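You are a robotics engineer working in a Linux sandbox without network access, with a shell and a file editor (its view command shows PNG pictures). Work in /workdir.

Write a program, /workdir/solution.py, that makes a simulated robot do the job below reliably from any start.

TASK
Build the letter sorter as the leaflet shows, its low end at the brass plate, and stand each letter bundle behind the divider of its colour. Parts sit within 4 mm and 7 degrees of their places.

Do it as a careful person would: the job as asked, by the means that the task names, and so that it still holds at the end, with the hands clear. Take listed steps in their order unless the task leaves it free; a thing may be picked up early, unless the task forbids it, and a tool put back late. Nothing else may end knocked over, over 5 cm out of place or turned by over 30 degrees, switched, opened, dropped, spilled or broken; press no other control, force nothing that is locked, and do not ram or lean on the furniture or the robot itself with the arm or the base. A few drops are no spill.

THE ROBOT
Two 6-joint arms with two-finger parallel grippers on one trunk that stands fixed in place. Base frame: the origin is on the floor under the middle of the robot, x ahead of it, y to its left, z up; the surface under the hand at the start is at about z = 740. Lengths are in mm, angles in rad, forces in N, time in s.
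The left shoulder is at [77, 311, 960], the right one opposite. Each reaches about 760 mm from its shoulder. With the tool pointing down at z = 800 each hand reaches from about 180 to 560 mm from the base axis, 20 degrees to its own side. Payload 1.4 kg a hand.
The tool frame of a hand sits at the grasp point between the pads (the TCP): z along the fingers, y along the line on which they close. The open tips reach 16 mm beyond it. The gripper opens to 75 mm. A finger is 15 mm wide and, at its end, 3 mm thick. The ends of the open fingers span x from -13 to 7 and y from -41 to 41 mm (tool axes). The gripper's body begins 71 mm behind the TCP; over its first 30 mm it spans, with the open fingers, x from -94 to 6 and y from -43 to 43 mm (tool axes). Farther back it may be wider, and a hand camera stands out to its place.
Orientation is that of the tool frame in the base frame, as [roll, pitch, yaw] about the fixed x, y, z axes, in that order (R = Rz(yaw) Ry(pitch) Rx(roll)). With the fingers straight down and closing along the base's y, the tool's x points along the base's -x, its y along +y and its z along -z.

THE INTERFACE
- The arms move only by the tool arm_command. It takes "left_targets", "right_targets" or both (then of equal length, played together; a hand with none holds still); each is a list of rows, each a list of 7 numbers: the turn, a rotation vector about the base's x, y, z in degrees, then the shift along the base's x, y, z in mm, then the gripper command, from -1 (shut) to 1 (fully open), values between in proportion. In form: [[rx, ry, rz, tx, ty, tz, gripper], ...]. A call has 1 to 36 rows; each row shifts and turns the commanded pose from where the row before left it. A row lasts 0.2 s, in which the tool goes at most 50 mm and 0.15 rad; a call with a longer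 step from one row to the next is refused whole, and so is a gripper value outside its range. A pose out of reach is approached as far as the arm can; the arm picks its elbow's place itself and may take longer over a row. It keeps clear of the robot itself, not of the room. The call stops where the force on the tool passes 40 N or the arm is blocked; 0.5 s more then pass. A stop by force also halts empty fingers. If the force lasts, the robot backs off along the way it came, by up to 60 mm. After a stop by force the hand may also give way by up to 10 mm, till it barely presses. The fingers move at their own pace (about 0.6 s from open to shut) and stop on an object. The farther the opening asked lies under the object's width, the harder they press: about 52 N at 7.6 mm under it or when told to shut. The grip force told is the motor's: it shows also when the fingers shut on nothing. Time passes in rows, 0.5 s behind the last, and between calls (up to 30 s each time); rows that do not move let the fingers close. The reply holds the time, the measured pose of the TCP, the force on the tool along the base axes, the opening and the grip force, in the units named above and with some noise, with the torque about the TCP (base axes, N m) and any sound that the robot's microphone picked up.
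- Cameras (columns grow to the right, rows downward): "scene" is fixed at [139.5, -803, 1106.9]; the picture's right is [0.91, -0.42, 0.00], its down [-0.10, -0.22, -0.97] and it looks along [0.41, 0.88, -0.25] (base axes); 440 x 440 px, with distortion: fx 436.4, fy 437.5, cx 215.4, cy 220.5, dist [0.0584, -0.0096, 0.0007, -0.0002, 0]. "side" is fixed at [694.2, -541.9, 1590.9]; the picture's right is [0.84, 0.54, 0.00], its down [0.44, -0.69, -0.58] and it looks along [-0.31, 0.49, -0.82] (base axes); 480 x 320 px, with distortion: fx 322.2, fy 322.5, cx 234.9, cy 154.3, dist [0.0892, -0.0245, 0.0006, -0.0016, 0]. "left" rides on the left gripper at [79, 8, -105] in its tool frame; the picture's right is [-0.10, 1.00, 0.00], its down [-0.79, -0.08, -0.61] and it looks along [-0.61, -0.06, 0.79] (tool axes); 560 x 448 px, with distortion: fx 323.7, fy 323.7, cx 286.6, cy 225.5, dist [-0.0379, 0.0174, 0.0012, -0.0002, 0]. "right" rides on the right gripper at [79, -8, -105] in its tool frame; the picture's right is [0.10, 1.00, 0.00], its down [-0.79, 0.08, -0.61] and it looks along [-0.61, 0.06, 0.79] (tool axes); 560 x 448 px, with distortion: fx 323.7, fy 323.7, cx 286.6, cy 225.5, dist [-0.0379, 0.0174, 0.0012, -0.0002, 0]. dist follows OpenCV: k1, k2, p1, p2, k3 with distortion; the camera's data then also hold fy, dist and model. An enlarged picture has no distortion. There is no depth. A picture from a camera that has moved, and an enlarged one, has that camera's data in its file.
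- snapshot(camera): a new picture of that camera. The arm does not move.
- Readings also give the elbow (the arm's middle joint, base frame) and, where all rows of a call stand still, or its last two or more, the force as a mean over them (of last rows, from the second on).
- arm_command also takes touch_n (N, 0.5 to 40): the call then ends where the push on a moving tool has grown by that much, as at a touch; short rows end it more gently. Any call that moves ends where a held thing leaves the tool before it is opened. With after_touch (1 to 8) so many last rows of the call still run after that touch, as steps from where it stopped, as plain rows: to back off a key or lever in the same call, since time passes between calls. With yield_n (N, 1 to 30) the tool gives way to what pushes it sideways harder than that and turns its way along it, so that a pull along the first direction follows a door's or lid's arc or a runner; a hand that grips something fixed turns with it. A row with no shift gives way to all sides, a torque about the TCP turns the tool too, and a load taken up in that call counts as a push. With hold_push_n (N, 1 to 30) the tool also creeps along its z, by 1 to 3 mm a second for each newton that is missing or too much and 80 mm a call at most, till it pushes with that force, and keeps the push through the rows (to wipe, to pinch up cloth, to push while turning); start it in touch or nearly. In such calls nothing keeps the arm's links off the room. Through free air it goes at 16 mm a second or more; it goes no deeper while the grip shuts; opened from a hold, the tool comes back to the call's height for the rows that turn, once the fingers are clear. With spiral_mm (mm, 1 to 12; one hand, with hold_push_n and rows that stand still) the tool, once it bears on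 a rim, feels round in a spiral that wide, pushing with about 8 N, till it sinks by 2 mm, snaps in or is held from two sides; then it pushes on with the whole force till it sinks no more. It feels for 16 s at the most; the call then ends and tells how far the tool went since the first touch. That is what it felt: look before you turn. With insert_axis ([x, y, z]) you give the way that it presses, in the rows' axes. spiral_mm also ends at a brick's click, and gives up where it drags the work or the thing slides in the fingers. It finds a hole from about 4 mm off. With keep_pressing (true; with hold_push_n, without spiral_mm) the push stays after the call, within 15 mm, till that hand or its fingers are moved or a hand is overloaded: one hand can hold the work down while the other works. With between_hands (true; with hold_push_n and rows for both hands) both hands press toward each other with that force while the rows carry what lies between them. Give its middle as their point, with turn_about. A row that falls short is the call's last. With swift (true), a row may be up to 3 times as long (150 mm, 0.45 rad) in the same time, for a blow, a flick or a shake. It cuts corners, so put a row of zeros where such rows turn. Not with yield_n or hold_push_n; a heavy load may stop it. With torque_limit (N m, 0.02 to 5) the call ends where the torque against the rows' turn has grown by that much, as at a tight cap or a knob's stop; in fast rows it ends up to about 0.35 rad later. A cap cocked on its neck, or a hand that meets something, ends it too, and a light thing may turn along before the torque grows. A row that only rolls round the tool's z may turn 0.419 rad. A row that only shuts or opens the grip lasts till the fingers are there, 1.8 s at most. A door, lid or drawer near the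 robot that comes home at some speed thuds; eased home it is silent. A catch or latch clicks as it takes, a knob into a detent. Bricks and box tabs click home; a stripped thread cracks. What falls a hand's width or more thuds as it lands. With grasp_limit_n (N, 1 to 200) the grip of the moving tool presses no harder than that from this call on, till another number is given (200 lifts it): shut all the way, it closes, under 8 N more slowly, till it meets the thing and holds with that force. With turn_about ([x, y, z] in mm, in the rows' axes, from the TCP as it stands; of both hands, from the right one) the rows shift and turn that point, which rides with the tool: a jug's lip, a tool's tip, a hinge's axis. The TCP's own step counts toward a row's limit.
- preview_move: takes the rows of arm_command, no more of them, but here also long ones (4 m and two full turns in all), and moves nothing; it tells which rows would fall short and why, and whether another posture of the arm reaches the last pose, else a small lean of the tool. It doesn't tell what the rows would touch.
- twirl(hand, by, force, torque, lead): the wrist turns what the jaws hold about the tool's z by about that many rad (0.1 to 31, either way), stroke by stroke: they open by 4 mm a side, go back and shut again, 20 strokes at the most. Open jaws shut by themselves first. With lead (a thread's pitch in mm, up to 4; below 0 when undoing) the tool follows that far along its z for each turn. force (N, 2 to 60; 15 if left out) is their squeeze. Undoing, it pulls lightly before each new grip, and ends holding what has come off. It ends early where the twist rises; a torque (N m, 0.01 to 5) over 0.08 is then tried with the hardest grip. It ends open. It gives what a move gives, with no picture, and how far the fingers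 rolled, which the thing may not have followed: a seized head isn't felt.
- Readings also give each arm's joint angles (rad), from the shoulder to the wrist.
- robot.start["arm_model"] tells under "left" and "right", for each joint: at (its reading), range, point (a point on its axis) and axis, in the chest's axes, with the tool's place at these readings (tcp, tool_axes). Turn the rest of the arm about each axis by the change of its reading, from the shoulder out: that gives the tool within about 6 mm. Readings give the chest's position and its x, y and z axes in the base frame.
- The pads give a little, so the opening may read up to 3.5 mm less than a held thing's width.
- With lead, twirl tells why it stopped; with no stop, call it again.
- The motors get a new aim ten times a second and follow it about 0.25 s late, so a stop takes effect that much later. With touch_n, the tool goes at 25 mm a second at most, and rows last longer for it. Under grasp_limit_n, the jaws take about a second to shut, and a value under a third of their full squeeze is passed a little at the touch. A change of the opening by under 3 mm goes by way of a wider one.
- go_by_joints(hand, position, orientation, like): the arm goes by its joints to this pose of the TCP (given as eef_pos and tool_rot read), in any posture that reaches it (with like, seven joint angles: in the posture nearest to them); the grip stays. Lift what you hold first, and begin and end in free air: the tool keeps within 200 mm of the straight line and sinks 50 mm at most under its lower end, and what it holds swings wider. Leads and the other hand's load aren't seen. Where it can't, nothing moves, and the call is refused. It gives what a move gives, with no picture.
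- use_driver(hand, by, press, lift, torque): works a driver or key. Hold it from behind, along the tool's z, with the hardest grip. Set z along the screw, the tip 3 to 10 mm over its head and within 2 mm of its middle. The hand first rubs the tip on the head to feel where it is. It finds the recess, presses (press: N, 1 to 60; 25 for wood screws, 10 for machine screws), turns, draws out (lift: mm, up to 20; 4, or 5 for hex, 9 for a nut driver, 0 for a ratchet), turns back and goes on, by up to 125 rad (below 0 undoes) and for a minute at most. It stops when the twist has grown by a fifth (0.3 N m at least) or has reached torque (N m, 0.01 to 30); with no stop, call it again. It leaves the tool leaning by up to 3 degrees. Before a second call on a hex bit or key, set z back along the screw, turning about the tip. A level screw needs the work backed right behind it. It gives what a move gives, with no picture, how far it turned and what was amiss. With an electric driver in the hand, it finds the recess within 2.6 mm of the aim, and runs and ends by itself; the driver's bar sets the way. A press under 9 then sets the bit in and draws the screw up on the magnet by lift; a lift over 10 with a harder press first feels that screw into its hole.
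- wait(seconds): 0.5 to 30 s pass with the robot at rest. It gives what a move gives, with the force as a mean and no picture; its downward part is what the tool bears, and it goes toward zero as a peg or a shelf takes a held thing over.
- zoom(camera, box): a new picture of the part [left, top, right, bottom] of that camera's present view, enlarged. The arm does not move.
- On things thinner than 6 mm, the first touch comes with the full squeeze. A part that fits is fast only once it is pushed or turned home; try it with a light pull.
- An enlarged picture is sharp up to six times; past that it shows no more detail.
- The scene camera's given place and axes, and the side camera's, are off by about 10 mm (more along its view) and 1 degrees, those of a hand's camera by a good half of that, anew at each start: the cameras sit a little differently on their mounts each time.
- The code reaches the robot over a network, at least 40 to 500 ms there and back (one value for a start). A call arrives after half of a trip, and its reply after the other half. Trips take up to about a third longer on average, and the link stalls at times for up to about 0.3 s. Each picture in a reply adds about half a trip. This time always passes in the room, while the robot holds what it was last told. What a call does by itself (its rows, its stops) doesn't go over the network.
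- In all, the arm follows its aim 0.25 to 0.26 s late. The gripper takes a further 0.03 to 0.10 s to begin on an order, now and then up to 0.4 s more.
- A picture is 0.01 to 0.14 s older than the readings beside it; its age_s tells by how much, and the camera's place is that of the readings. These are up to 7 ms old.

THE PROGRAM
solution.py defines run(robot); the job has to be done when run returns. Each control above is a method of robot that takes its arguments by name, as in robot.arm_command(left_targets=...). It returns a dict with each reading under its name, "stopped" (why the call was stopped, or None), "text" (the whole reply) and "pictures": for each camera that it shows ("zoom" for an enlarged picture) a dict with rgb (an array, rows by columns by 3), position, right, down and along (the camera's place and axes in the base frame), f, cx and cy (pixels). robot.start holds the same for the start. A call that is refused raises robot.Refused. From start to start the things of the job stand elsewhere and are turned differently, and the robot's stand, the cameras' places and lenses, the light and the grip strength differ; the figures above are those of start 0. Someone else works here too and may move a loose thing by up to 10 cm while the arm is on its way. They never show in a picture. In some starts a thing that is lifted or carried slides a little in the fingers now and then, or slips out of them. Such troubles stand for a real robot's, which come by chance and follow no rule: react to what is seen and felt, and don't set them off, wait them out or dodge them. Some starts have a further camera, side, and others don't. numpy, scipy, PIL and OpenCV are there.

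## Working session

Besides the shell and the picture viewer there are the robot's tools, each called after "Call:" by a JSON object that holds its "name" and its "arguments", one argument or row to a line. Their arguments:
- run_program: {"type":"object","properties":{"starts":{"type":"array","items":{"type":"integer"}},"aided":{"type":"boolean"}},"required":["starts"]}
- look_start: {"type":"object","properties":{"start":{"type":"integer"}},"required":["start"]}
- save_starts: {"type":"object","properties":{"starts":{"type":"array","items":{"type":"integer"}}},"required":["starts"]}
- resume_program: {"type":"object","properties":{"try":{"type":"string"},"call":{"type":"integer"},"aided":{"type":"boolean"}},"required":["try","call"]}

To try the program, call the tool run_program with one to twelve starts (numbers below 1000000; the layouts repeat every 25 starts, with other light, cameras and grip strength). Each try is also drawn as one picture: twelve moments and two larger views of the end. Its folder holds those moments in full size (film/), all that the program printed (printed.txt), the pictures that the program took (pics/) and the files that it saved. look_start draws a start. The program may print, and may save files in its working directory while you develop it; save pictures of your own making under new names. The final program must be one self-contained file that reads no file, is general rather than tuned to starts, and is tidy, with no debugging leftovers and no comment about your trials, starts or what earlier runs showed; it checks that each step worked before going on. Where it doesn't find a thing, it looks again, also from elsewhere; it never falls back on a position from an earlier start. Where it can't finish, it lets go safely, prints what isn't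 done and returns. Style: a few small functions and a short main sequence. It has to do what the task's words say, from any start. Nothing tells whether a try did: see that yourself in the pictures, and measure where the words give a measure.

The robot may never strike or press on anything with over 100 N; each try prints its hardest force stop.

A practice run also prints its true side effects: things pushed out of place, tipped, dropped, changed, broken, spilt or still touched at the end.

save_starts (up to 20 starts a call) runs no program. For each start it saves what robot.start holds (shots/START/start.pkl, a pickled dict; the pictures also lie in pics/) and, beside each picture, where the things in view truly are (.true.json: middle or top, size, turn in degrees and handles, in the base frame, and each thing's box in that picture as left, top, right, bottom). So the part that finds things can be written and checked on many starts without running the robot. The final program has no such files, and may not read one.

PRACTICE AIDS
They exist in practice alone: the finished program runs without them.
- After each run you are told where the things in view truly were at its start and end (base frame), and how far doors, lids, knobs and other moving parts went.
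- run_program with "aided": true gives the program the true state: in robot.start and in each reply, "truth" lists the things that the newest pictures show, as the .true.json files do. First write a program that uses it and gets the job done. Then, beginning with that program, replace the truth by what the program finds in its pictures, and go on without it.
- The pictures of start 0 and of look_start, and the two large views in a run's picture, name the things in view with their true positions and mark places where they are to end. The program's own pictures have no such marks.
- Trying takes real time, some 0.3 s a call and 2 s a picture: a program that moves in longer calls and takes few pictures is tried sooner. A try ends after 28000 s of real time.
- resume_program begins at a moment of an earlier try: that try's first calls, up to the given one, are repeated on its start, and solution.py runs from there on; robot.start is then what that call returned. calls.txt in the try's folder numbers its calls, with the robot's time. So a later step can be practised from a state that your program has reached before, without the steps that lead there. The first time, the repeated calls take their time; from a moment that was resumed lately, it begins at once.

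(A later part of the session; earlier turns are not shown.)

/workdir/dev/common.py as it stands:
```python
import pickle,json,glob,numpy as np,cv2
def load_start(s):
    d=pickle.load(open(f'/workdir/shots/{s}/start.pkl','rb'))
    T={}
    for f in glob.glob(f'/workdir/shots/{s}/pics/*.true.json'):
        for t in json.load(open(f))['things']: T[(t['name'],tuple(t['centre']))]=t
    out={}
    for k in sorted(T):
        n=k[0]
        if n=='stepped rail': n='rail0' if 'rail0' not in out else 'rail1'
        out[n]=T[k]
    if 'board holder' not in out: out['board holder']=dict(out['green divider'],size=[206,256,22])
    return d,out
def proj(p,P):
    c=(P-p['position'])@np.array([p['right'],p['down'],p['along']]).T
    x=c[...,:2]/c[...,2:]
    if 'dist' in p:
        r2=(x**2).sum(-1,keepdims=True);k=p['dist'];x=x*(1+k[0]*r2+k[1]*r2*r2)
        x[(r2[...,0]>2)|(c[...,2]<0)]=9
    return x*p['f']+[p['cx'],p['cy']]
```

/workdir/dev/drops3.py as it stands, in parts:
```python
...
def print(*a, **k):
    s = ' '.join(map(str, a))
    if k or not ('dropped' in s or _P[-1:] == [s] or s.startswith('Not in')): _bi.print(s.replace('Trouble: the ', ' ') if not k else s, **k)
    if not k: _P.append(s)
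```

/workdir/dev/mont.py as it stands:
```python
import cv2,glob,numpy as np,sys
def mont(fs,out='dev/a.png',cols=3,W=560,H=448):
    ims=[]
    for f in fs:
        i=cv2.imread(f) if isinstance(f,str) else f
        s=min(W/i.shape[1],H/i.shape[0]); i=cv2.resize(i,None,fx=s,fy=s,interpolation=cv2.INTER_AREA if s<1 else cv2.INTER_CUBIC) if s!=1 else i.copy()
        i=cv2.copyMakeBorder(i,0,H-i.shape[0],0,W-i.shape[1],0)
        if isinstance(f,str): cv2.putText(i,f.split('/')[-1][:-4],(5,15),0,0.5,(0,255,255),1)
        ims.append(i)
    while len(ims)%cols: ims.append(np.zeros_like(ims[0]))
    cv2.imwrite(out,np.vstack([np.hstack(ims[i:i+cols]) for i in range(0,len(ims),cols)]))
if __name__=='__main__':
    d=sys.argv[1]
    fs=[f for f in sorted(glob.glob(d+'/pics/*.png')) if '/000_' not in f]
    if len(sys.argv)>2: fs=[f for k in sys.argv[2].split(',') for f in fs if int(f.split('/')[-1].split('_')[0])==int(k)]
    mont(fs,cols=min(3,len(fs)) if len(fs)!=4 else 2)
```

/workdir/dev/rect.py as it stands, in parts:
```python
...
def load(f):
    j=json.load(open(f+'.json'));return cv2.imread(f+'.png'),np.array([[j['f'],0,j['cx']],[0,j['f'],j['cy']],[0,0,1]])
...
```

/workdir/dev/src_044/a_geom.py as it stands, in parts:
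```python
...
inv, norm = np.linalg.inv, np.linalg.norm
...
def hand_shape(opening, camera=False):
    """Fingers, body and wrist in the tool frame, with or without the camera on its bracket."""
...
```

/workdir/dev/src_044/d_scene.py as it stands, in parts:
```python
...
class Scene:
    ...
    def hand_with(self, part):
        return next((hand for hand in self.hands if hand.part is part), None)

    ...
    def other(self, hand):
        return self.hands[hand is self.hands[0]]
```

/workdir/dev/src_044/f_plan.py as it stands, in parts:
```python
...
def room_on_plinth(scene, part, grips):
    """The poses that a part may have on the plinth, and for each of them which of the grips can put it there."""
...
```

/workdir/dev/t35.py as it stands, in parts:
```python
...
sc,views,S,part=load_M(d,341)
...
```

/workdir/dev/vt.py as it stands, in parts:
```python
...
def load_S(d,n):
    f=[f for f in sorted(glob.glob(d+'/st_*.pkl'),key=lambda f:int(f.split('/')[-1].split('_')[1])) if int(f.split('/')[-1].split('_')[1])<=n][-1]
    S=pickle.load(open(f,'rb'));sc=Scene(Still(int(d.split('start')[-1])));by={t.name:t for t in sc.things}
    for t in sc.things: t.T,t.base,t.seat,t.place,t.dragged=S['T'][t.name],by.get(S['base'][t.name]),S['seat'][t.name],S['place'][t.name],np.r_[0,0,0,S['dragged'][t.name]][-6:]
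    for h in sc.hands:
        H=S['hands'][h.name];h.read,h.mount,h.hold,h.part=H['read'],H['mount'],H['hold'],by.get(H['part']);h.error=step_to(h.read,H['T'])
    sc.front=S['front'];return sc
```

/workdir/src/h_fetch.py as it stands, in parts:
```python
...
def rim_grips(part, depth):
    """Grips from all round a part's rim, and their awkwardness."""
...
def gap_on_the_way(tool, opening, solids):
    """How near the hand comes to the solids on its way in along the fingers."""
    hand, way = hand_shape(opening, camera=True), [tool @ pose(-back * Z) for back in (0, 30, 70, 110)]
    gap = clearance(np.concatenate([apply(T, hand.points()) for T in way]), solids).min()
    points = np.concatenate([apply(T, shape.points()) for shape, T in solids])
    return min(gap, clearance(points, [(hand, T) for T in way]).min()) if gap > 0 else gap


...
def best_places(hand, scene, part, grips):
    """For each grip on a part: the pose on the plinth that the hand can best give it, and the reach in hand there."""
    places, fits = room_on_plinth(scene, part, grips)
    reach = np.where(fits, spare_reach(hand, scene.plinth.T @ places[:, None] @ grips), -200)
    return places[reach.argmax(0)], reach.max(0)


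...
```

```bash
cd /workdir; awk '($1>=465 && $1<=530)' runs/048_start17/log.txt | grep -v -e ' grip ' | cut -c1-170 | sed 's/ e \[.*//' | awk '!(/follow/ && /F \[ *-?[0-3] -?[0-3] -?[0-3]\]/ && $1<500)'| head -70; cd dev; python3 - <<'E'
import pickle,glob
for f in sorted(glob.glob('/workdir/runs/048_start17/st_*.pkl')):
    S=pickle.load(open(f,'rb'));z=sorted(t['centre'][2] for t in S['truth'] if t['name']=='stepped rail')
    if len(z)==2 and 440<int(f.split('_')[-2])<525: print(f[-9:-4],z,end=';')
E
```

```text
465  835    PRACTICE DROP red bundle
465  835    !! follow dropped
465  835    !! put dropped
465  835   !! build dropped
465  835  recover
465  835  build red bundle
465  835   retrieve
465  835    locate
468  842     lost 0.00 err [-2.3 -17.4] -2.7
468  842     !! sight the plinth is not where it was
469  842     sight r letter 0.81 (5 9 9 9)
473  851     make_out 3
473  851     make_out None mid [533.6 -302.4 793.2] y [7.6 1 6.4] z [-6.4 -0.9 7.7] true [539.0, -280.0, 794.0] tilt 40
473  851    best_fetch -inf right at [-52 0 14] z [-3 0 9] y [0 10 0] slant 0.0 open 40 world at [546.5 -248.2 769.5] z [-6 3 7] y [8 1 6] [8 137 17 87]
473  851    push_to_rim
473  851     !! push_to_rim the red bundle lies where it cannot be gripped
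473  851    !! retrieve the red bundle lies where it cannot be gripped
473  851   !! build the red bundle lies where it cannot be gripped
473  851  recover
473  851  build red bundle
473  851   retrieve
473  851    locate
476  866     sight r plinth 0.81 (8 0 6 8 0 0 0 0)
477  866     sight r letter 0.93 (9 9 8 9)
481  875     make_out 3
481  875     make_out None mid [538.6 -303.5 793.3] y [-7.6 -1.1 -6.4] z [-6.4 -0.8 7.7] true [539.0, -280.0, 794.0] tilt 40
481  875    best_fetch -inf right at [-52 0 14] z [-3 0 9] y [0 10 0] slant 0.0 open 40 world at [565.4 -352.4 769.8] z [-6 -4 7] y [-8 -1 -6] [0 143 -27 -100]
481  875    push_to_rim
481  875     !! push_to_rim the red bundle lies where it cannot be gripped
481  875    !! retrieve the red bundle lies where it cannot be gripped
481  875   !! build the red bundle lies where it cannot be gripped
481  875  recover
481  875  build red bundle
481  875   retrieve
481  875    locate
483  892     follow r 16 -> [492.1 -276.9 961.2] lag [-0.1 0 0 0 -0.1 -0.4] F [-4 0 -2]
484  892     lost 0.00 err [3.5 -15.2] -1.3
484  892     !! sight the plinth is not where it was
485  892     sight r letter 0.83 (7 9 7 8)
489  901     make_out 3
489  901     make_out None mid [534.8 -299.4 794] y [7.6 1 6.4] z [-6.4 -0.9 7.7] true [539.0, -280.0, 794.0] tilt 40
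489  901    best_fetch -inf right at [-52 0 14] z [-3 0 9] y [0 10 0] slant 0.0 open 40 world at [547.5 -245.1 770.4] z [-6 3 7] y [8 1 6] [8 137 18 87]
489  901    push_to_rim
489  901     !! push_to_rim the red bundle lies where it cannot be gripped
489  901    !! retrieve the red bundle lies where it cannot be gripped
489  901   !! build the red bundle lies where it cannot be gripped
489  901  recover
489  901  build red bundle
489  901   retrieve
489  901    locate
492  920     lost 0.00 err [3.5 -15.2] -1.3
492  920     !! sight the plinth is not where it was
493  920     sight r letter 0.81 (7 8 7 8)
497  933     make_out 3
497  933     make_out None mid [534.2 -299.9 793.6] y [7.6 1 6.4] z [-6.3 -0.9 7.7] true [539.0, -280.0, 794.0] tilt 40
497  933    best_fetch -inf right at [-52 0 14] z [-3 0 9] y [0 10 0] slant 0.0 open 40 world at [546.8 -245.7 769.9] z [-6 3 7] y [8 1 6] [8 138 18 87]
497  933    push_to_rim
497  933     !! push_to_rim the red bundle lies where it cannot be gripped
497  933    !! retrieve the red bundle lies where it cannot be gripped
497  933   !! build the red bundle lies where it cannot be gripped
497  933  recover
497  933  build red bundle
497  933   retrieve
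497  933    locate
500  952     sight r plinth 0.94 (9 0 9 0 6 8 9 9)
501  952     sight r letter 0.94 (9 9 9 9)
502  959     follow r 23 -> [464.8 -237.6 959.1] lag [0 0.2 -0.3 1.4 1 1.6] F [1 0 0]
504  963     follow r 15 -> [369.3 -299 974.8] lag [-0.1 0 0.3 0.2 -1.6 -0.4] F [2 0 0]
505  963     make_out 3
505  963     make_out None mid [540.5 -299.7 794.1] y [7.6 1 6.5] z [-6.4 -0.9 7.6] true [539.0, -280.0, 794.0] tilt 40
441_s [799.0, 799.0];449_s [799.0, 799.0];454_s [799.0, 799.0];457_s [799.0, 799.0];459_s [799.0, 799.0];463_s [799.0, 799.0];468_x [799.0, 799.0];469_s [799.0, 799.0];473_M [799.0, 799.0];473_m [799.0, 799.0];476_s [799.0, 799.0];477_s [799.0, 799.0];481_M [799.0, 799.0];481_m [799.0, 799.0];484_x [799.0, 799.0];485_s [799.0, 799.0];489_M [799.0, 799.0];489_m [799.0, 799.0];492_x [799.0, 799.0];493_s [799.0, 799.0];497_M [799.0, 799.0];497_m [799.0, 799.0];500_s [799.0, 799.0];501_s [799.0, 799.0];505_M [799.0, 799.0];505_m [799.0, 799.0];508_s [799.0, 799.0];509_s [799.0, 799.0];513_M [799.0, 799.0];513_m [799.0, 799.0];517_e [799.0, 799.0];520_e [799.0, 799.0];522_e [799.0, 805.0];524_e [800.0, 806.0];
```

```bash
cd /workdir; awk '($1>=513 && $1<=532)' runs/048_start17/log.txt | grep -v -e ' grip ' | cut -c1-170 | sed 's/ e \[.*//' | head -40
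```

```text
513  991     make_out 3
513  991     make_out None mid [539.2 -301.9 793.9] y [7.6 1 6.4] z [-6.3 -0.9 7.7] true [539.0, -280.0, 794.0] tilt 40
513  991    best_fetch 39 left at [-68 0 38.9] z [9 0 -3] y [0 10 0] slant -0.4 open 40 world at [536.1 -234.2 791] z [0 -9 -5] y [8 -2 5] [-43 -58 -36 -59]
514 1006    follow r 16 -> [342.9 -331.9 1061.2] lag [-0.3 0.6 -0.2 -0.4 -0.1 0.6] F [0 0 -0]
514 1006    take_loose
515 1013     follow l 25 -> [597.5 -165.2 1007.4] lag [0.1 -0.3 -0.2 0.8 -0.2 -0.4] F [-4 1 -1]
516 1015     follow l 7 -> [597.5 -166.6 874.1] lag [-0.3 -0.7 0.2 1.9 0.2 7.8] F [0 0 -1]
517 1015     eye_on l 0.88 moved [1 -2.5 -0.8 -2.5 12.4 4.4] mid [544.7 -296.7 804.7] y [7.5 0.8 6.5] z [-6.5 -0.5 7.6] true [539.0, -280.0, 794.0] tilt 40
518 1018     follow l 11 -> [547.5 -158.7 997.8] lag [0.1 0.1 0.1 0.1 0.7 -0.2] F [2 -1 1]
519 1020     follow l 4 -> [543 -158.2 926.5] lag [-0.5 -0.4 0.2 0.7 -0.1 1.3] F [2 0 0]
519 1020     take left red bundle x -67 lean 70
520 1020      eye_on l 0.91 moved [-0.8 -0.4 -0.3 -2.8 -9 4.1] mid [535.3 -294.6 802.3] y [7.6 0.8 6.4] z [-6.4 -0.4 7.6] true [539.0, -280.0, 794.0] tilt 40
521 1025      follow l 9 -> [550.5 -181.3 834.8] lag [1.9 1.4 -2 -12.6 -1.2 -13.1] F [5 3 3]
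522 1025      eye_on l 0.89 moved [0 0.1 0 0.3 -4.9 1.3] mid [530.8 -295.4 800.1] y [7.6 0.8 6.4] z [-6.4 -0.4 7.7] true [539.0, -280.0, 794.0] tilt 40
523 1026      follow l 3 -> [536 -185.4 822.9] lag [2.5 1.9 -2.7 -15.7 1 -17.6] F [5 0 5]
524 1026      eye_on l 0.89 moved [-0.5 -0.3 0.3 2.4 -0.6 -0.8] mid [531.3 -297.5 799.5] y [7.7 0.8 6.4] z [-6.4 -0.4 7.7] true [539.0, -280.0, 794.0] tilt 40
525 1028      follow l 2 -> [532.1 -186.5 816.9] lag [2.2 1.7 -2.5 -14.6 2.2 -17.4] F [4 -1 6]
526 1028      eye_on l 0.88 moved [0 0.2 0.1 0 0.5 -0.7] mid [532.1 -297.6 799.2] y [7.7 0.9 6.4] z [-6.4 -0.4 7.7] true [539.0, -280.0, 794.0] tilt 40
527 1031      follow l 3 -> [534 -225.2 806.3] lag [1.6 2 -0.7 -14.4 -2.1 -29.9] F [1 3 6]
528 1032     take width 23.6 off [0.6 -0.5 2.1 -6.9 10.8 -10.1]
529 1039    follow l 11 -> [513.9 -219.1 963.8] lag [-1.4 -1.1 -0.4 1.2 -2.6 8.9] F [4 -4 -0]
530 1039    eye_on l 0.50 moved [0.1 0 -0.1 0 2.4 0] mid [497.5 -290.4 949.5] y [7.9 -2.7 5.5] z [-5.7 0 8.2] true [512.0, -283.0, 925.0] tilt 39
530 1039    check_hold [-7.2 0.4 -20.8 -1.2 -32.9 -8.2]
530 1039    hand_over
531 1041     follow r 3 -> [341.8 -331.2 1063.1] lag [0.1 0 0.2 0.4 -0.3 -0.6] F [0 -1 -0]
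531 1041     meeting at [56 0 76] z [0 0 -10] y [0 -10 -0] giver [-49 -54 11 -47] taker [32 -47 24 76]
532 1047     follow l 19 -> [372.8 53 1154.5] lag [-0.7 -1.1 0.4 1.9 -1.4 5.9] F [2 -1 0]
```

```bash
cd /workdir; f(){ awk -v a=$2 -v b=$3 '($1>=a && $1<=b)' runs/048_start$1/log.txt | grep -v -e ' sight ' -e '!! build' -e '!! retr' -e '!! take_l' -e recover -e ' build' -e locate -e 'make_out 3' | cut -c1-170 | awk '!(/follow/ && /F \[ *-?[0-4] -?[0-4] -?[0-4]\]/)'; }; f 14 190 246 | head -48; echo; f 15 174 215 | head -30
```

```text
190  345    grip l 0 -> 0.1
190  345    PRACTICE DROP blue divider
190  345    !! follow dropped
190  345    !! put dropped
190  345   retrieve
198  362     make_out None mid [347.9 284.5 803.1] y [8.3 -2.3 5.1] z [-4.9 1.3 8.6] true [357.0, 286.0, 802.0] tilt 31
198  362    best_fetch 21 left at [52 0 90] z [0 0 -10] y [0 10 0] slant -0.4 open 22.0 world at [314.9 239.6 841.9] z [1 0 -10] y [10 -3 1] [-23 -10 1 -81]
199  372    take_loose
202  380     eye_on l 0.82 moved [0.2 0 0.8 0 -1.3 -0] mid [346.7 284.8 802.3] y [8.3 -2.2 5.1] z [-4.9 1.4 8.6] true [357.0, 286.0, 802.0] tilt 31
204  384     take left blue divider x 52 lean 0
205  384      eye_on l 0.91 moved [0.1 -1 -0.3 2.3 0.9 -2.2] mid [348 282.9 800.9] y [8.3 -2.2 5.1] z [-4.9 1.5 8.6] true [357.0, 286.0, 802.0] tilt 31
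207  386      eye_on l 0.87 moved [0.1 0.1 0.2 -1.3 -0.5 -0.7] mid [348.2 284.1 799.9] y [8.3 -2.2 5.1] z [-4.9 1.5 8.6] true [357.0, 286.0, 802.0] tilt 31
209  394      grip l 0 -> 12.6
209  394     take width 12.6 off [-0.7 -0.4 0 -0.4 4.4 -0.8]
211  400    eye_on l 0.63 moved [0.5 0 -0.3 0 1.1 0] mid [336.7 286.6 989.2] y [9.5 -2.7 1.6] z [-1.5 0.7 9.9] true [344.0, 287.0, 993.0] tilt 9
211  400    check_hold [-22 0 0 -0.1 -31 6]
211  400   plinth_slide None
213  407   put blue divider
216  415    watch 0.71 0.81 off [-10 3.6 -0.7 9.6 -0.4 139.5] hold [-22 -0.5 -0.2 -0.4 -28.2 8.4] err [-1.6 1.6 -0.3] yaw 0.0 tilt 11
219  419    watch 0.86 0.86 off [-0.5 0.7 0.2 -2.2 0.1 68.2] hold [-22.1 -0.4 -0.3 -1.7 -27.6 9.5] err [-0.6 0.8 0.2] yaw 0.2 tilt 1
222  421    watch 0.86 0.83 off [0.4 0 0.2 -0.5 3.1 43.1] hold [-22.6 -0.3 -0.4 -3 -26.4 13.1] err [-0.1 0.8 0.1] yaw 0.2 tilt 0
225  424    watch 0.85 0.83 off [-0.3 -0.1 -0.2 -0.6 -0.3 46.6] hold [-22.6 -0.3 -0.4 -2.5 -26.9 12.4] err [-0.5 0.6 -0.4] yaw -0.2 tilt 0
228  427    watch 0.84 0.82 off [-0.1 0 -0.2 -0.6 0.5 45.6] hold [-22.5 -0.2 -0.3 -2 -27.2 11.5] err [-0.7 1 -0.4] yaw -0.2 tilt 0
229  431    STOPPED stopped in row 12 (left hand): the force on the tool passed its limit at 43 N (the readings are from after the stop); the commanded pose is now the me
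229  431    !! follow the left hand was stopped in row 12 (left hand): the force on the tool passed its limit at 43 N (the readings are from after the stop)
229  431    !! put the left hand was stopped in row 12 (left hand): the force on the tool passed its limit at 43 N (the readings are from after the stop)
229  431   plinth_slide None
231  437   put blue divider
233  437    watch 0.88 0.82 off [-3.6 0 0.2 -9.4 -1.6 12] hold [-25.7 -5.2 0.7 3.6 -41.3 -9.5] err [-1 0.1 -0.1] yaw 0.2 tilt 4
236  441    watch 0.94 0.84 off [0.1 0.5 -0.1 3.3 4.6 62] hold [-23.3 -4.4 0.6 2.7 -34.9 -4.4] err [-0.4 0.6 0] yaw -0.1 tilt 1
239  443    watch 0.85 0.81 off [-0.6 0.9 -0.2 0.6 0.3 67.3] hold [-22.7 -4 0.6 2.9 -34.6 -5.6] err [0.5 0.1 0.3] yaw -0.2 tilt 1
242  446    watch 0.91 0.84 off [0.4 0 0.2 1 -0.4 43.7] hold [-22.6 -4.3 0.7 3.7 -35.5 -7.7] err [-1.1 0.4 -0.3] yaw 0.2 tilt 0
243  450    follow l 3 -> [447.3 44.1 924.2] lag [1.5 0.5 -0.3 1.1 1.6 -14.7] F [-2 7 25]
245  450    watch 0.86 0.79 off [0 2.9 0.2 -9.3 -1.5 25.7] hold [-21.5 -4.9 0.7 2.9 -33.2 -6.7] err [-1 0.2 -0.3] yaw 0.2 tilt 3

174  298    grip l 0 -> 0.0
174  298    PRACTICE DROP blue divider
174  298    !! follow dropped
174  298    !! put dropped
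174  298   retrieve
182  317     make_out None mid [325.9 195.3 800.7] y [9 -1.3 4.1] z [-4.1 0.6 9.1] true [332.0, 191.0, 801.0] tilt 24
182  317    best_fetch 21 left at [-44 0 90] z [3 0 -9] y [0 10 0] slant -0.4 open 22.0 world at [316.7 241.2 841.1] z [0 -3 -9] y [10 -3 1] [-12 -3 -19 -95]
183  327    take_loose
186  336     eye_on l 0.82 moved [-1.2 0 0.5 0 0.4 -0] mid [327.2 195.2 801.2] y [9.1 -1.2 3.9] z [-3.9 0.6 9.2] true [332.0, 191.0, 801.0] tilt 24
188  341     take left blue divider x -43 lean 19
189  341      eye_on l 0.92 moved [0.6 0.2 -0.5 -2.1 0.7 -0.9] mid [328 196.9 800.4] y [9.1 -1.3 4] z [-4 0.6 9.1] true [332.0, 191.0, 801.0] tilt 24
191  343      eye_on l 0.88 moved [0.3 0.1 -0.1 0.1 0.2 0.2] mid [327.8 196.8 800.6] y [9 -1.3 4.1] z [-4 0.6 9.1] true [332.0, 191.0, 801.0] tilt 24
193  351      grip l 0 -> 12.5
193  351     take width 12.5 off [-0.8 -0.1 -1.4 0.1 1.2 0.6]
195  358    eye_on l 0.76 moved [0.7 0 -0.8 0 2.5 0] mid [308.6 202.5 988.5] y [9.5 -2.7 1.2] z [-1.2 0 9.9] true [312.0, 195.0, 991.0] tilt 6
195  358    check_hold [-20.7 0 -7.5 -2.6 -34.4 6.6]
195  358   plinth_slide None
197  366   put blue divider
200  370    !! watch the blue divider is not seen in the hand
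203  374    !! watch the blue divider is not seen in the hand
203  374    !! put the blue divider is not seen in the hand
203  374   plinth_slide None
205  381   put blue divider
208  385    !! watch the blue divider is not seen in the hand
211  389    !! watch the blue divider is not seen in the hand
211  389    !! put the blue divider is not seen in the hand
211  389   plinth_slide None
213  396   put blue divider
```

```bash
cd /workdir; cat > dev/lg.sh <<'E'
#!/bin/bash
# usage: lg.sh rundir from to
awk -v a=$2 -v b=$3 '($1>=a && $1<=b)' /workdir/runs/$1/log.txt | grep -v -e ' sight ' -e '!! build' -e '!! retr' -e '!! take_l' -e recover -e ' build' -e locate -e 'make_out 3' -e 'slide None' -e '!! follow' -e STOPPED | cut -c1-170 | awk '!(/follow/ && /F \[ *-?[0-4] -?[0-4] -?[0-4]\]/)'
E
chmod +x dev/lg.sh; dev/lg.sh 048_start10 353 470 | grep -v -e 'eye_on' -e ' grip ' | head -44; echo; dev/lg.sh 048_start7 54 95 | head -24
```

```text
353  642    PRACTICE DROP blue bundle
353  642    !! put dropped
353  642   retrieve
361  660     make_out None mid [441.4 -277.3 794.6] y [7.2 -2.9 -6.3] z [5.8 -2.3 7.8] true [434.0, -278.0, 794.0] tilt 40
361  660    best_fetch 10 right at [68 0 55.2] z [-8 0 -6] y [0 10 0] slant 0.4 open 40 world at [420.6 -341.8 804.1] z [2 7 -7] y [7 -6 -4] [-31 21 42 -99]
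362  672    take_loose
365  683   retrieve
368  692     lost 0.00 err [9.9 2.3] -1.0
373  702     make_out None mid [440 -275 794.2] y [7.1 -2.9 -6.4] z [6 -2.3 7.7] true [434.0, -278.0, 794.0] tilt 40
373  702    best_fetch 23 right at [68 0 55.2] z [-8 0 -6] y [0 10 0] slant 0.4 open 40 world at [419.2 -339.4 804.2] z [2 7 -7] y [7 -6 -4] [-30 22 43 -100]
374  714    take_loose
377  724   retrieve
386  750     make_out None mid [440 -276.1 794.5] y [-7.2 2.8 6.4] z [6 -2.3 7.7] true [434.0, -278.0, 794.0] tilt 40
386  750    best_fetch 33 right at [-68 0 38.9] z [9 0 -3] y [0 10 0] slant -0.4 open 40 world at [410 -337 791.6] z [4 8 -5] y [-6 6 5] [-28 9 61 62]
387  762    take_loose
392  780     take right blue bundle x -67 lean 70
399  788     take width 25.8 off [-2.6 -1.1 3.5 -3 14.9 -2.7]
401  795    check_hold [-7.5 0.1 -20.7 -5.4 -27 0]
401  795    hand_over
402  797     meeting at [56 0 76] z [-3 0 -9] y [0 10 0] giver [45 -52 10 48] taker [-16 -42 -40 102]
404  804     check_hold [-7.5 0 -20.7 -6.4 -26.6 0.6]
404  804     take_loose
407  811      take left blue bundle x 56 lean -20
412  816      take width 21.3 off [-0.1 -0.5 0.1 -1.4 1.7 -1.2]
412  816     let_go
417  828    check_hold [0 0.2 0 -0.1 0 -0.8]
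417  828    hand_over
418  829     meeting at [-56 0 22.5] z [8 0 -6] y [0 10 0] giver [-23 -37 -23 109] taker [48 -44 7 45]
420  833     check_hold [0 -0.1 0 1.7 0 -0.8]
420  833     take_loose
423  842      take right blue bundle x -56 lean 50
430  849      take width 21.1 off [-0.3 0 0 -0.2 0.6 -1.7]
430  849     let_go
435  859    check_hold [0 -0.1 0 0.3 0 -0.5]
435  859    hand_over
436  860     meeting at [56 0 71.6] z [-8 0 -6] y [0 10 0] giver [30 -59 23 52] taker [-15 -38 -45 92]
438  864     check_hold [0 -0.1 0 0.3 0 -0.5]
438  864     take_loose
441  871      take left blue bundle x 56 lean -50
446  877      take width 21.7 off [0.3 -0.4 0.1 -1.2 0.9 -0.8]
446  877     let_go
449  886   retrieve
451  887    check_hold [0 -0.1 0 0.1 0 -1.3]
451  887    hand_over

 54   97    grip l 0 -> 0.0
 54   97    PRACTICE DROP first rail
 54   97    !! put dropped
 54   97   retrieve
 62  116     make_out None mid [539.5 208.7 807.5] y [9.2 0.4 3.9] z [-3.9 -0.1 9.2] true [540.0, 211.0, 808.0] tilt 24
 62  116    best_fetch -71 left at [50.4 0 96] z [3 0 -9] y [0 -10 0] slant 0.4 open 24 world at [526 157.7 851.6] z [0 -3 -9] y [-10 1 -0] [-6 0 -18 93]
 63  126    take_loose
 65  130     eye_on l 0.91 moved [-0.2 0.1 0.6 0.3 -0.9 -2.5] mid [539.8 208.3 804.9] y [9.2 0.5 3.9] z [-3.9 -0.1 9.2] true [540.0, 211.0, 808.0] tilt 24
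 66  132     take left first rail x 50 lean -19
 67  132      eye_on l 0.88 moved [0 0 -0.3 1.8 -0.4 0.4] mid [539.4 206.5 805.1] y [9.2 0.5 3.9] z [-3.9 -0.1 9.2] true [540.0, 211.0, 808.0] tilt 24
 69  133      eye_on l 0.88 moved [0 0.1 0 -0.1 0.2 0.1] mid [539.5 206.5 805.3] y [9.2 0.5 3.9] z [-3.9 -0.1 9.2] true [540.0, 211.0, 808.0] tilt 24
 71  136      eye_on l 0.78 moved [0.1 0.2 0 -0.8 0.7 -0.1] mid [540.1 207.2 805.4] y [9.2 0.5 3.9] z [-3.9 -0.2 9.2] true [540.0, 211.0, 808.0] tilt 24
 73  143      grip l 0 -> 11.1
 73  143     take width 11.1 off [-0.2 0.7 -2.9 2 -2.1 -1.5]
 75  148    eye_on l 0.81 moved [0.9 0 0.2 0 2.6 0] mid [532.4 208.1 921.3] y [9.9 -0.7 1] z [-1 -0.2 9.9] true [531.0, 211.0, 926.0] tilt 6
 75  148    check_hold [-20.6 0.1 -7.6 -2 -24.2 4.8]
 75  148    hand_over
 76  150     meeting at [-62 0 22.9] z [10 0 0] y [0 -10 0] giver [-27 -38 -13 -52] taker [30 -34 25 -110]
 78  158     eye_on l 0.76 moved [0.9 0 0.1 0 4.7 0.1] mid [373.4 69.3 1018.1] y [-9 -1.8 -3.9] z [-3.9 7.5 5.3] true [372.0, 68.0, 1028.0] tilt 57
 78  158     check_hold [-20.6 0.2 -7.7 -1.3 -24 5.4]
 78  158     take_loose
 80  163      eye_on r 0.77 moved [-0.3 -3.6 -2.4 3.3 -3.2 4] mid [377.3 73.5 1022.4] y [-8.8 -1.7 -4.3] z [-4.1 7.1 5.7] true [371.0, 68.0, 1028.0] tilt 57
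 81  165      take right first rail x -62 lean -90
 82  165       eye_on r 0.71 moved [0.6 0 3.4 0 0 -0] mid [377.8 73.6 1022.6] y [-9 -2 -3.9] z [-4.1 7.1 5.7] true [371.0, 68.0, 1028.0] tilt 57
```

```bash
cd /workdir/dev; cat > t43.py <<'E'
from vt import *
sc=load_S('/workdir/runs/048_start10',417);part=sc.parts[8];giver=sc.hand_with(part);print(giver.name,inv(giver.hold))
print('giver',best_places(giver,sc,part,inv(giver.hold)[None])[1], room_on_plinth(sc,part,inv(giver.hold)[None])[1])
taker=sc.other(giver);grips,cost=rim_grips(part,part.depth)
r=best_places(taker,sc,part,grips)[1];rl=best_places(giver,sc,part,grips)[1]
holding=[(hand_shape(21,camera=True),inv(giver.hold))]
for i in np.argsort(-r)[:60:3]: print(grips[i][:3,3],grips[i][:3,2],grips[i][:3,0],'r %.0f l %.0f cost %.1f gap %.0f'%(r[i],rl[i],cost[i],gap_on_the_way(grips[i],40,holding)))
E
python3 t43.py; ./lg.sh 048_start10 470 860 | grep meeting | cut -c1-70
```

```text
left [[-0.94 -0.   -0.34 57.25]
 [ 0.    1.    0.    0.  ]
 [ 0.34 -0.   -0.94 77.2 ]
 [ 0.    0.    0.    1.  ]]
giver [-200.] [[False]
 [False]]
[56.  0. 76.] [-0.  0. -1.] [ 1.  0. -0.] r -78 l -215 cost 2.6 gap -31
[40.  0. 76.] [-0.  0. -1.] [ 1.  0. -0.] r -129 l -216 cost 2.0 gap -29
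[-56.   0.  76.] [-0.  0. -1.] [ 1.  0. -0.] r -200 l -61 cost 2.6 gap -18
[-36.   0.  14.] [-0.34  0.    0.94] [0.94 0.   0.34] r -200 l -200 cost 2.9 gap 83
[-52.   0.  14.] [-0.34  0.    0.94] [0.94 0.   0.34] r -200 l -200 cost 3.4 gap 92
[-52.   0.  14.] [0. 0. 1.] [-1.  0.  0.] r -200 l -200 cost 2.4 gap 84
[-20.   0.  14.] [-0.34  0.    0.94] [0.94 0.   0.34] r -200 l -200 cost 2.5 gap 69
[-20.   0.  14.] [0. 0. 1.] [-1.  0.  0.] r -200 l -200 cost 1.5 gap 61
[-20.   0.  14.] [0.64 0.   0.77] [ 0.77  0.   -0.64] r -200 l -200 cost 3.5 gap 64
[-4.  0. 14.] [-0.34  0.    0.94] [0.94 0.   0.34] r -200 l -200 cost 2.3 gap 56
[-52.   0.  14.] [0.64 0.   0.77] [ 0.77  0.   -0.64] r -200 l -200 cost 4.4 gap 90
[-4.  0. 14.] [0.64 0.   0.77] [ 0.77  0.   -0.64] r -200 l -200 cost 3.3 gap 54
[12.  0. 14.] [-0.64  0.    0.77] [-0.77  0.   -0.64] r -200 l -200 cost 3.3 gap 34
[12.  0. 14.] [0. 0. 1.] [1. 0. 0.] r -200 l -200 cost 1.3 gap 42
[12.  0. 14.] [0.34 0.   0.94] [-0.94  0.    0.34] r -200 l -200 cost 2.3 gap 43
[28.  0. 14.] [-0.64  0.    0.77] [-0.77  0.   -0.64] r -200 l -200 cost 3.7 gap 29
[28.  0. 14.] [0. 0. 1.] [1. 0. 0.] r -200 l -200 cost 1.7 gap 36
[28.  0. 14.] [0.34 0.   0.94] [-0.94  0.    0.34] r -200 l -200 cost 2.7 gap 38
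[44.  0. 14.] [-0.64  0.    0.77] [-0.77  0.   -0.64] r -200 l -200 cost 4.2 gap 25
[44.  0. 14.] [0. 0. 1.] [1. 0. 0.] r -200 l -200 cost 2.2 gap 30
470  920     meeting at [56 0 22.5] z [-9 0 -3] y [0 10 0] giver [12 -
486  950     meeting at [-40 0 76] z [3 0 -9] y [0 -10 0] giver [-9 -5
504  980     meeting at [56 0 22.5] z [-9 0 -3] y [0 -10 -0] giver [7 
520 1010     meeting at [-56 0 55.2] z [8 0 -6] y [0 -10 0] giver [-34
536 1040     meeting at [56 0 38.9] z [-8 0 -6] y [0 10 0] giver [13 -
554 1068     meeting at [-8 0 76] z [6 0 -8] y [0 -10 0] giver [-8 -44
572 1099     meeting at [56 0 22.5] z [-10 0 0] y [0 10 0] giver [16 -
588 1127     meeting at [-40 0 76] z [0 0 -10] y [0 10 0] giver [-27 -
604 1156     meeting at [56 0 22.5] z [-9 0 3] y [0 10 0] giver [24 -6
620 1185     meeting at [-40 0 76] z [0 0 -10] y [0 10 0] giver [-14 -
636 1215     meeting at [56 0 22.5] z [-9 0 3] y [0 10 0] giver [25 -5
652 1244     meeting at [-56 0 55.2] z [8 0 6] y [0 -10 0] giver [-27 
670 1280     meeting at [56 0 71.6] z [-8 0 6] y [0 -10 -0] giver [25 
688 1311     meeting at [-56 0 22.5] z [8 0 6] y [0 -10 0] giver [-6 -
704 1340     meeting at [56 0 76] z [3 0 -9] y [0 10 0] giver [27 -57 
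722 1373     meeting at [-36 0 14] z [6 0 8] y [0 10 0] giver [-1 -29 
738 1403     meeting at [56 0 71.6] z [-8 0 6] y [0 10 0] giver [23 -4
756 1438     meeting at [-56 0 38.9] z [9 0 3] y [0 -10 0] giver [-10 
772 1467     meeting at [56 0 55.2] z [-8 0 6] y [0 -10 -0] giver [28 
790 1497     meeting at [-36 0 14] z [6 0 8] y [0 -10 0] giver [-22 -2
806 1525     meeting at [24 0 76] z [6 0 -8] y [0 10 0] giver [14 -47 
824 1559     meeting at [-52 0 14] z [6 0 8] y [0 10 0] giver [-22 -39
840 1589     meeting at [56 0 55.2] z [-9 0 3] y [0 10 0] giver [20 -2
```

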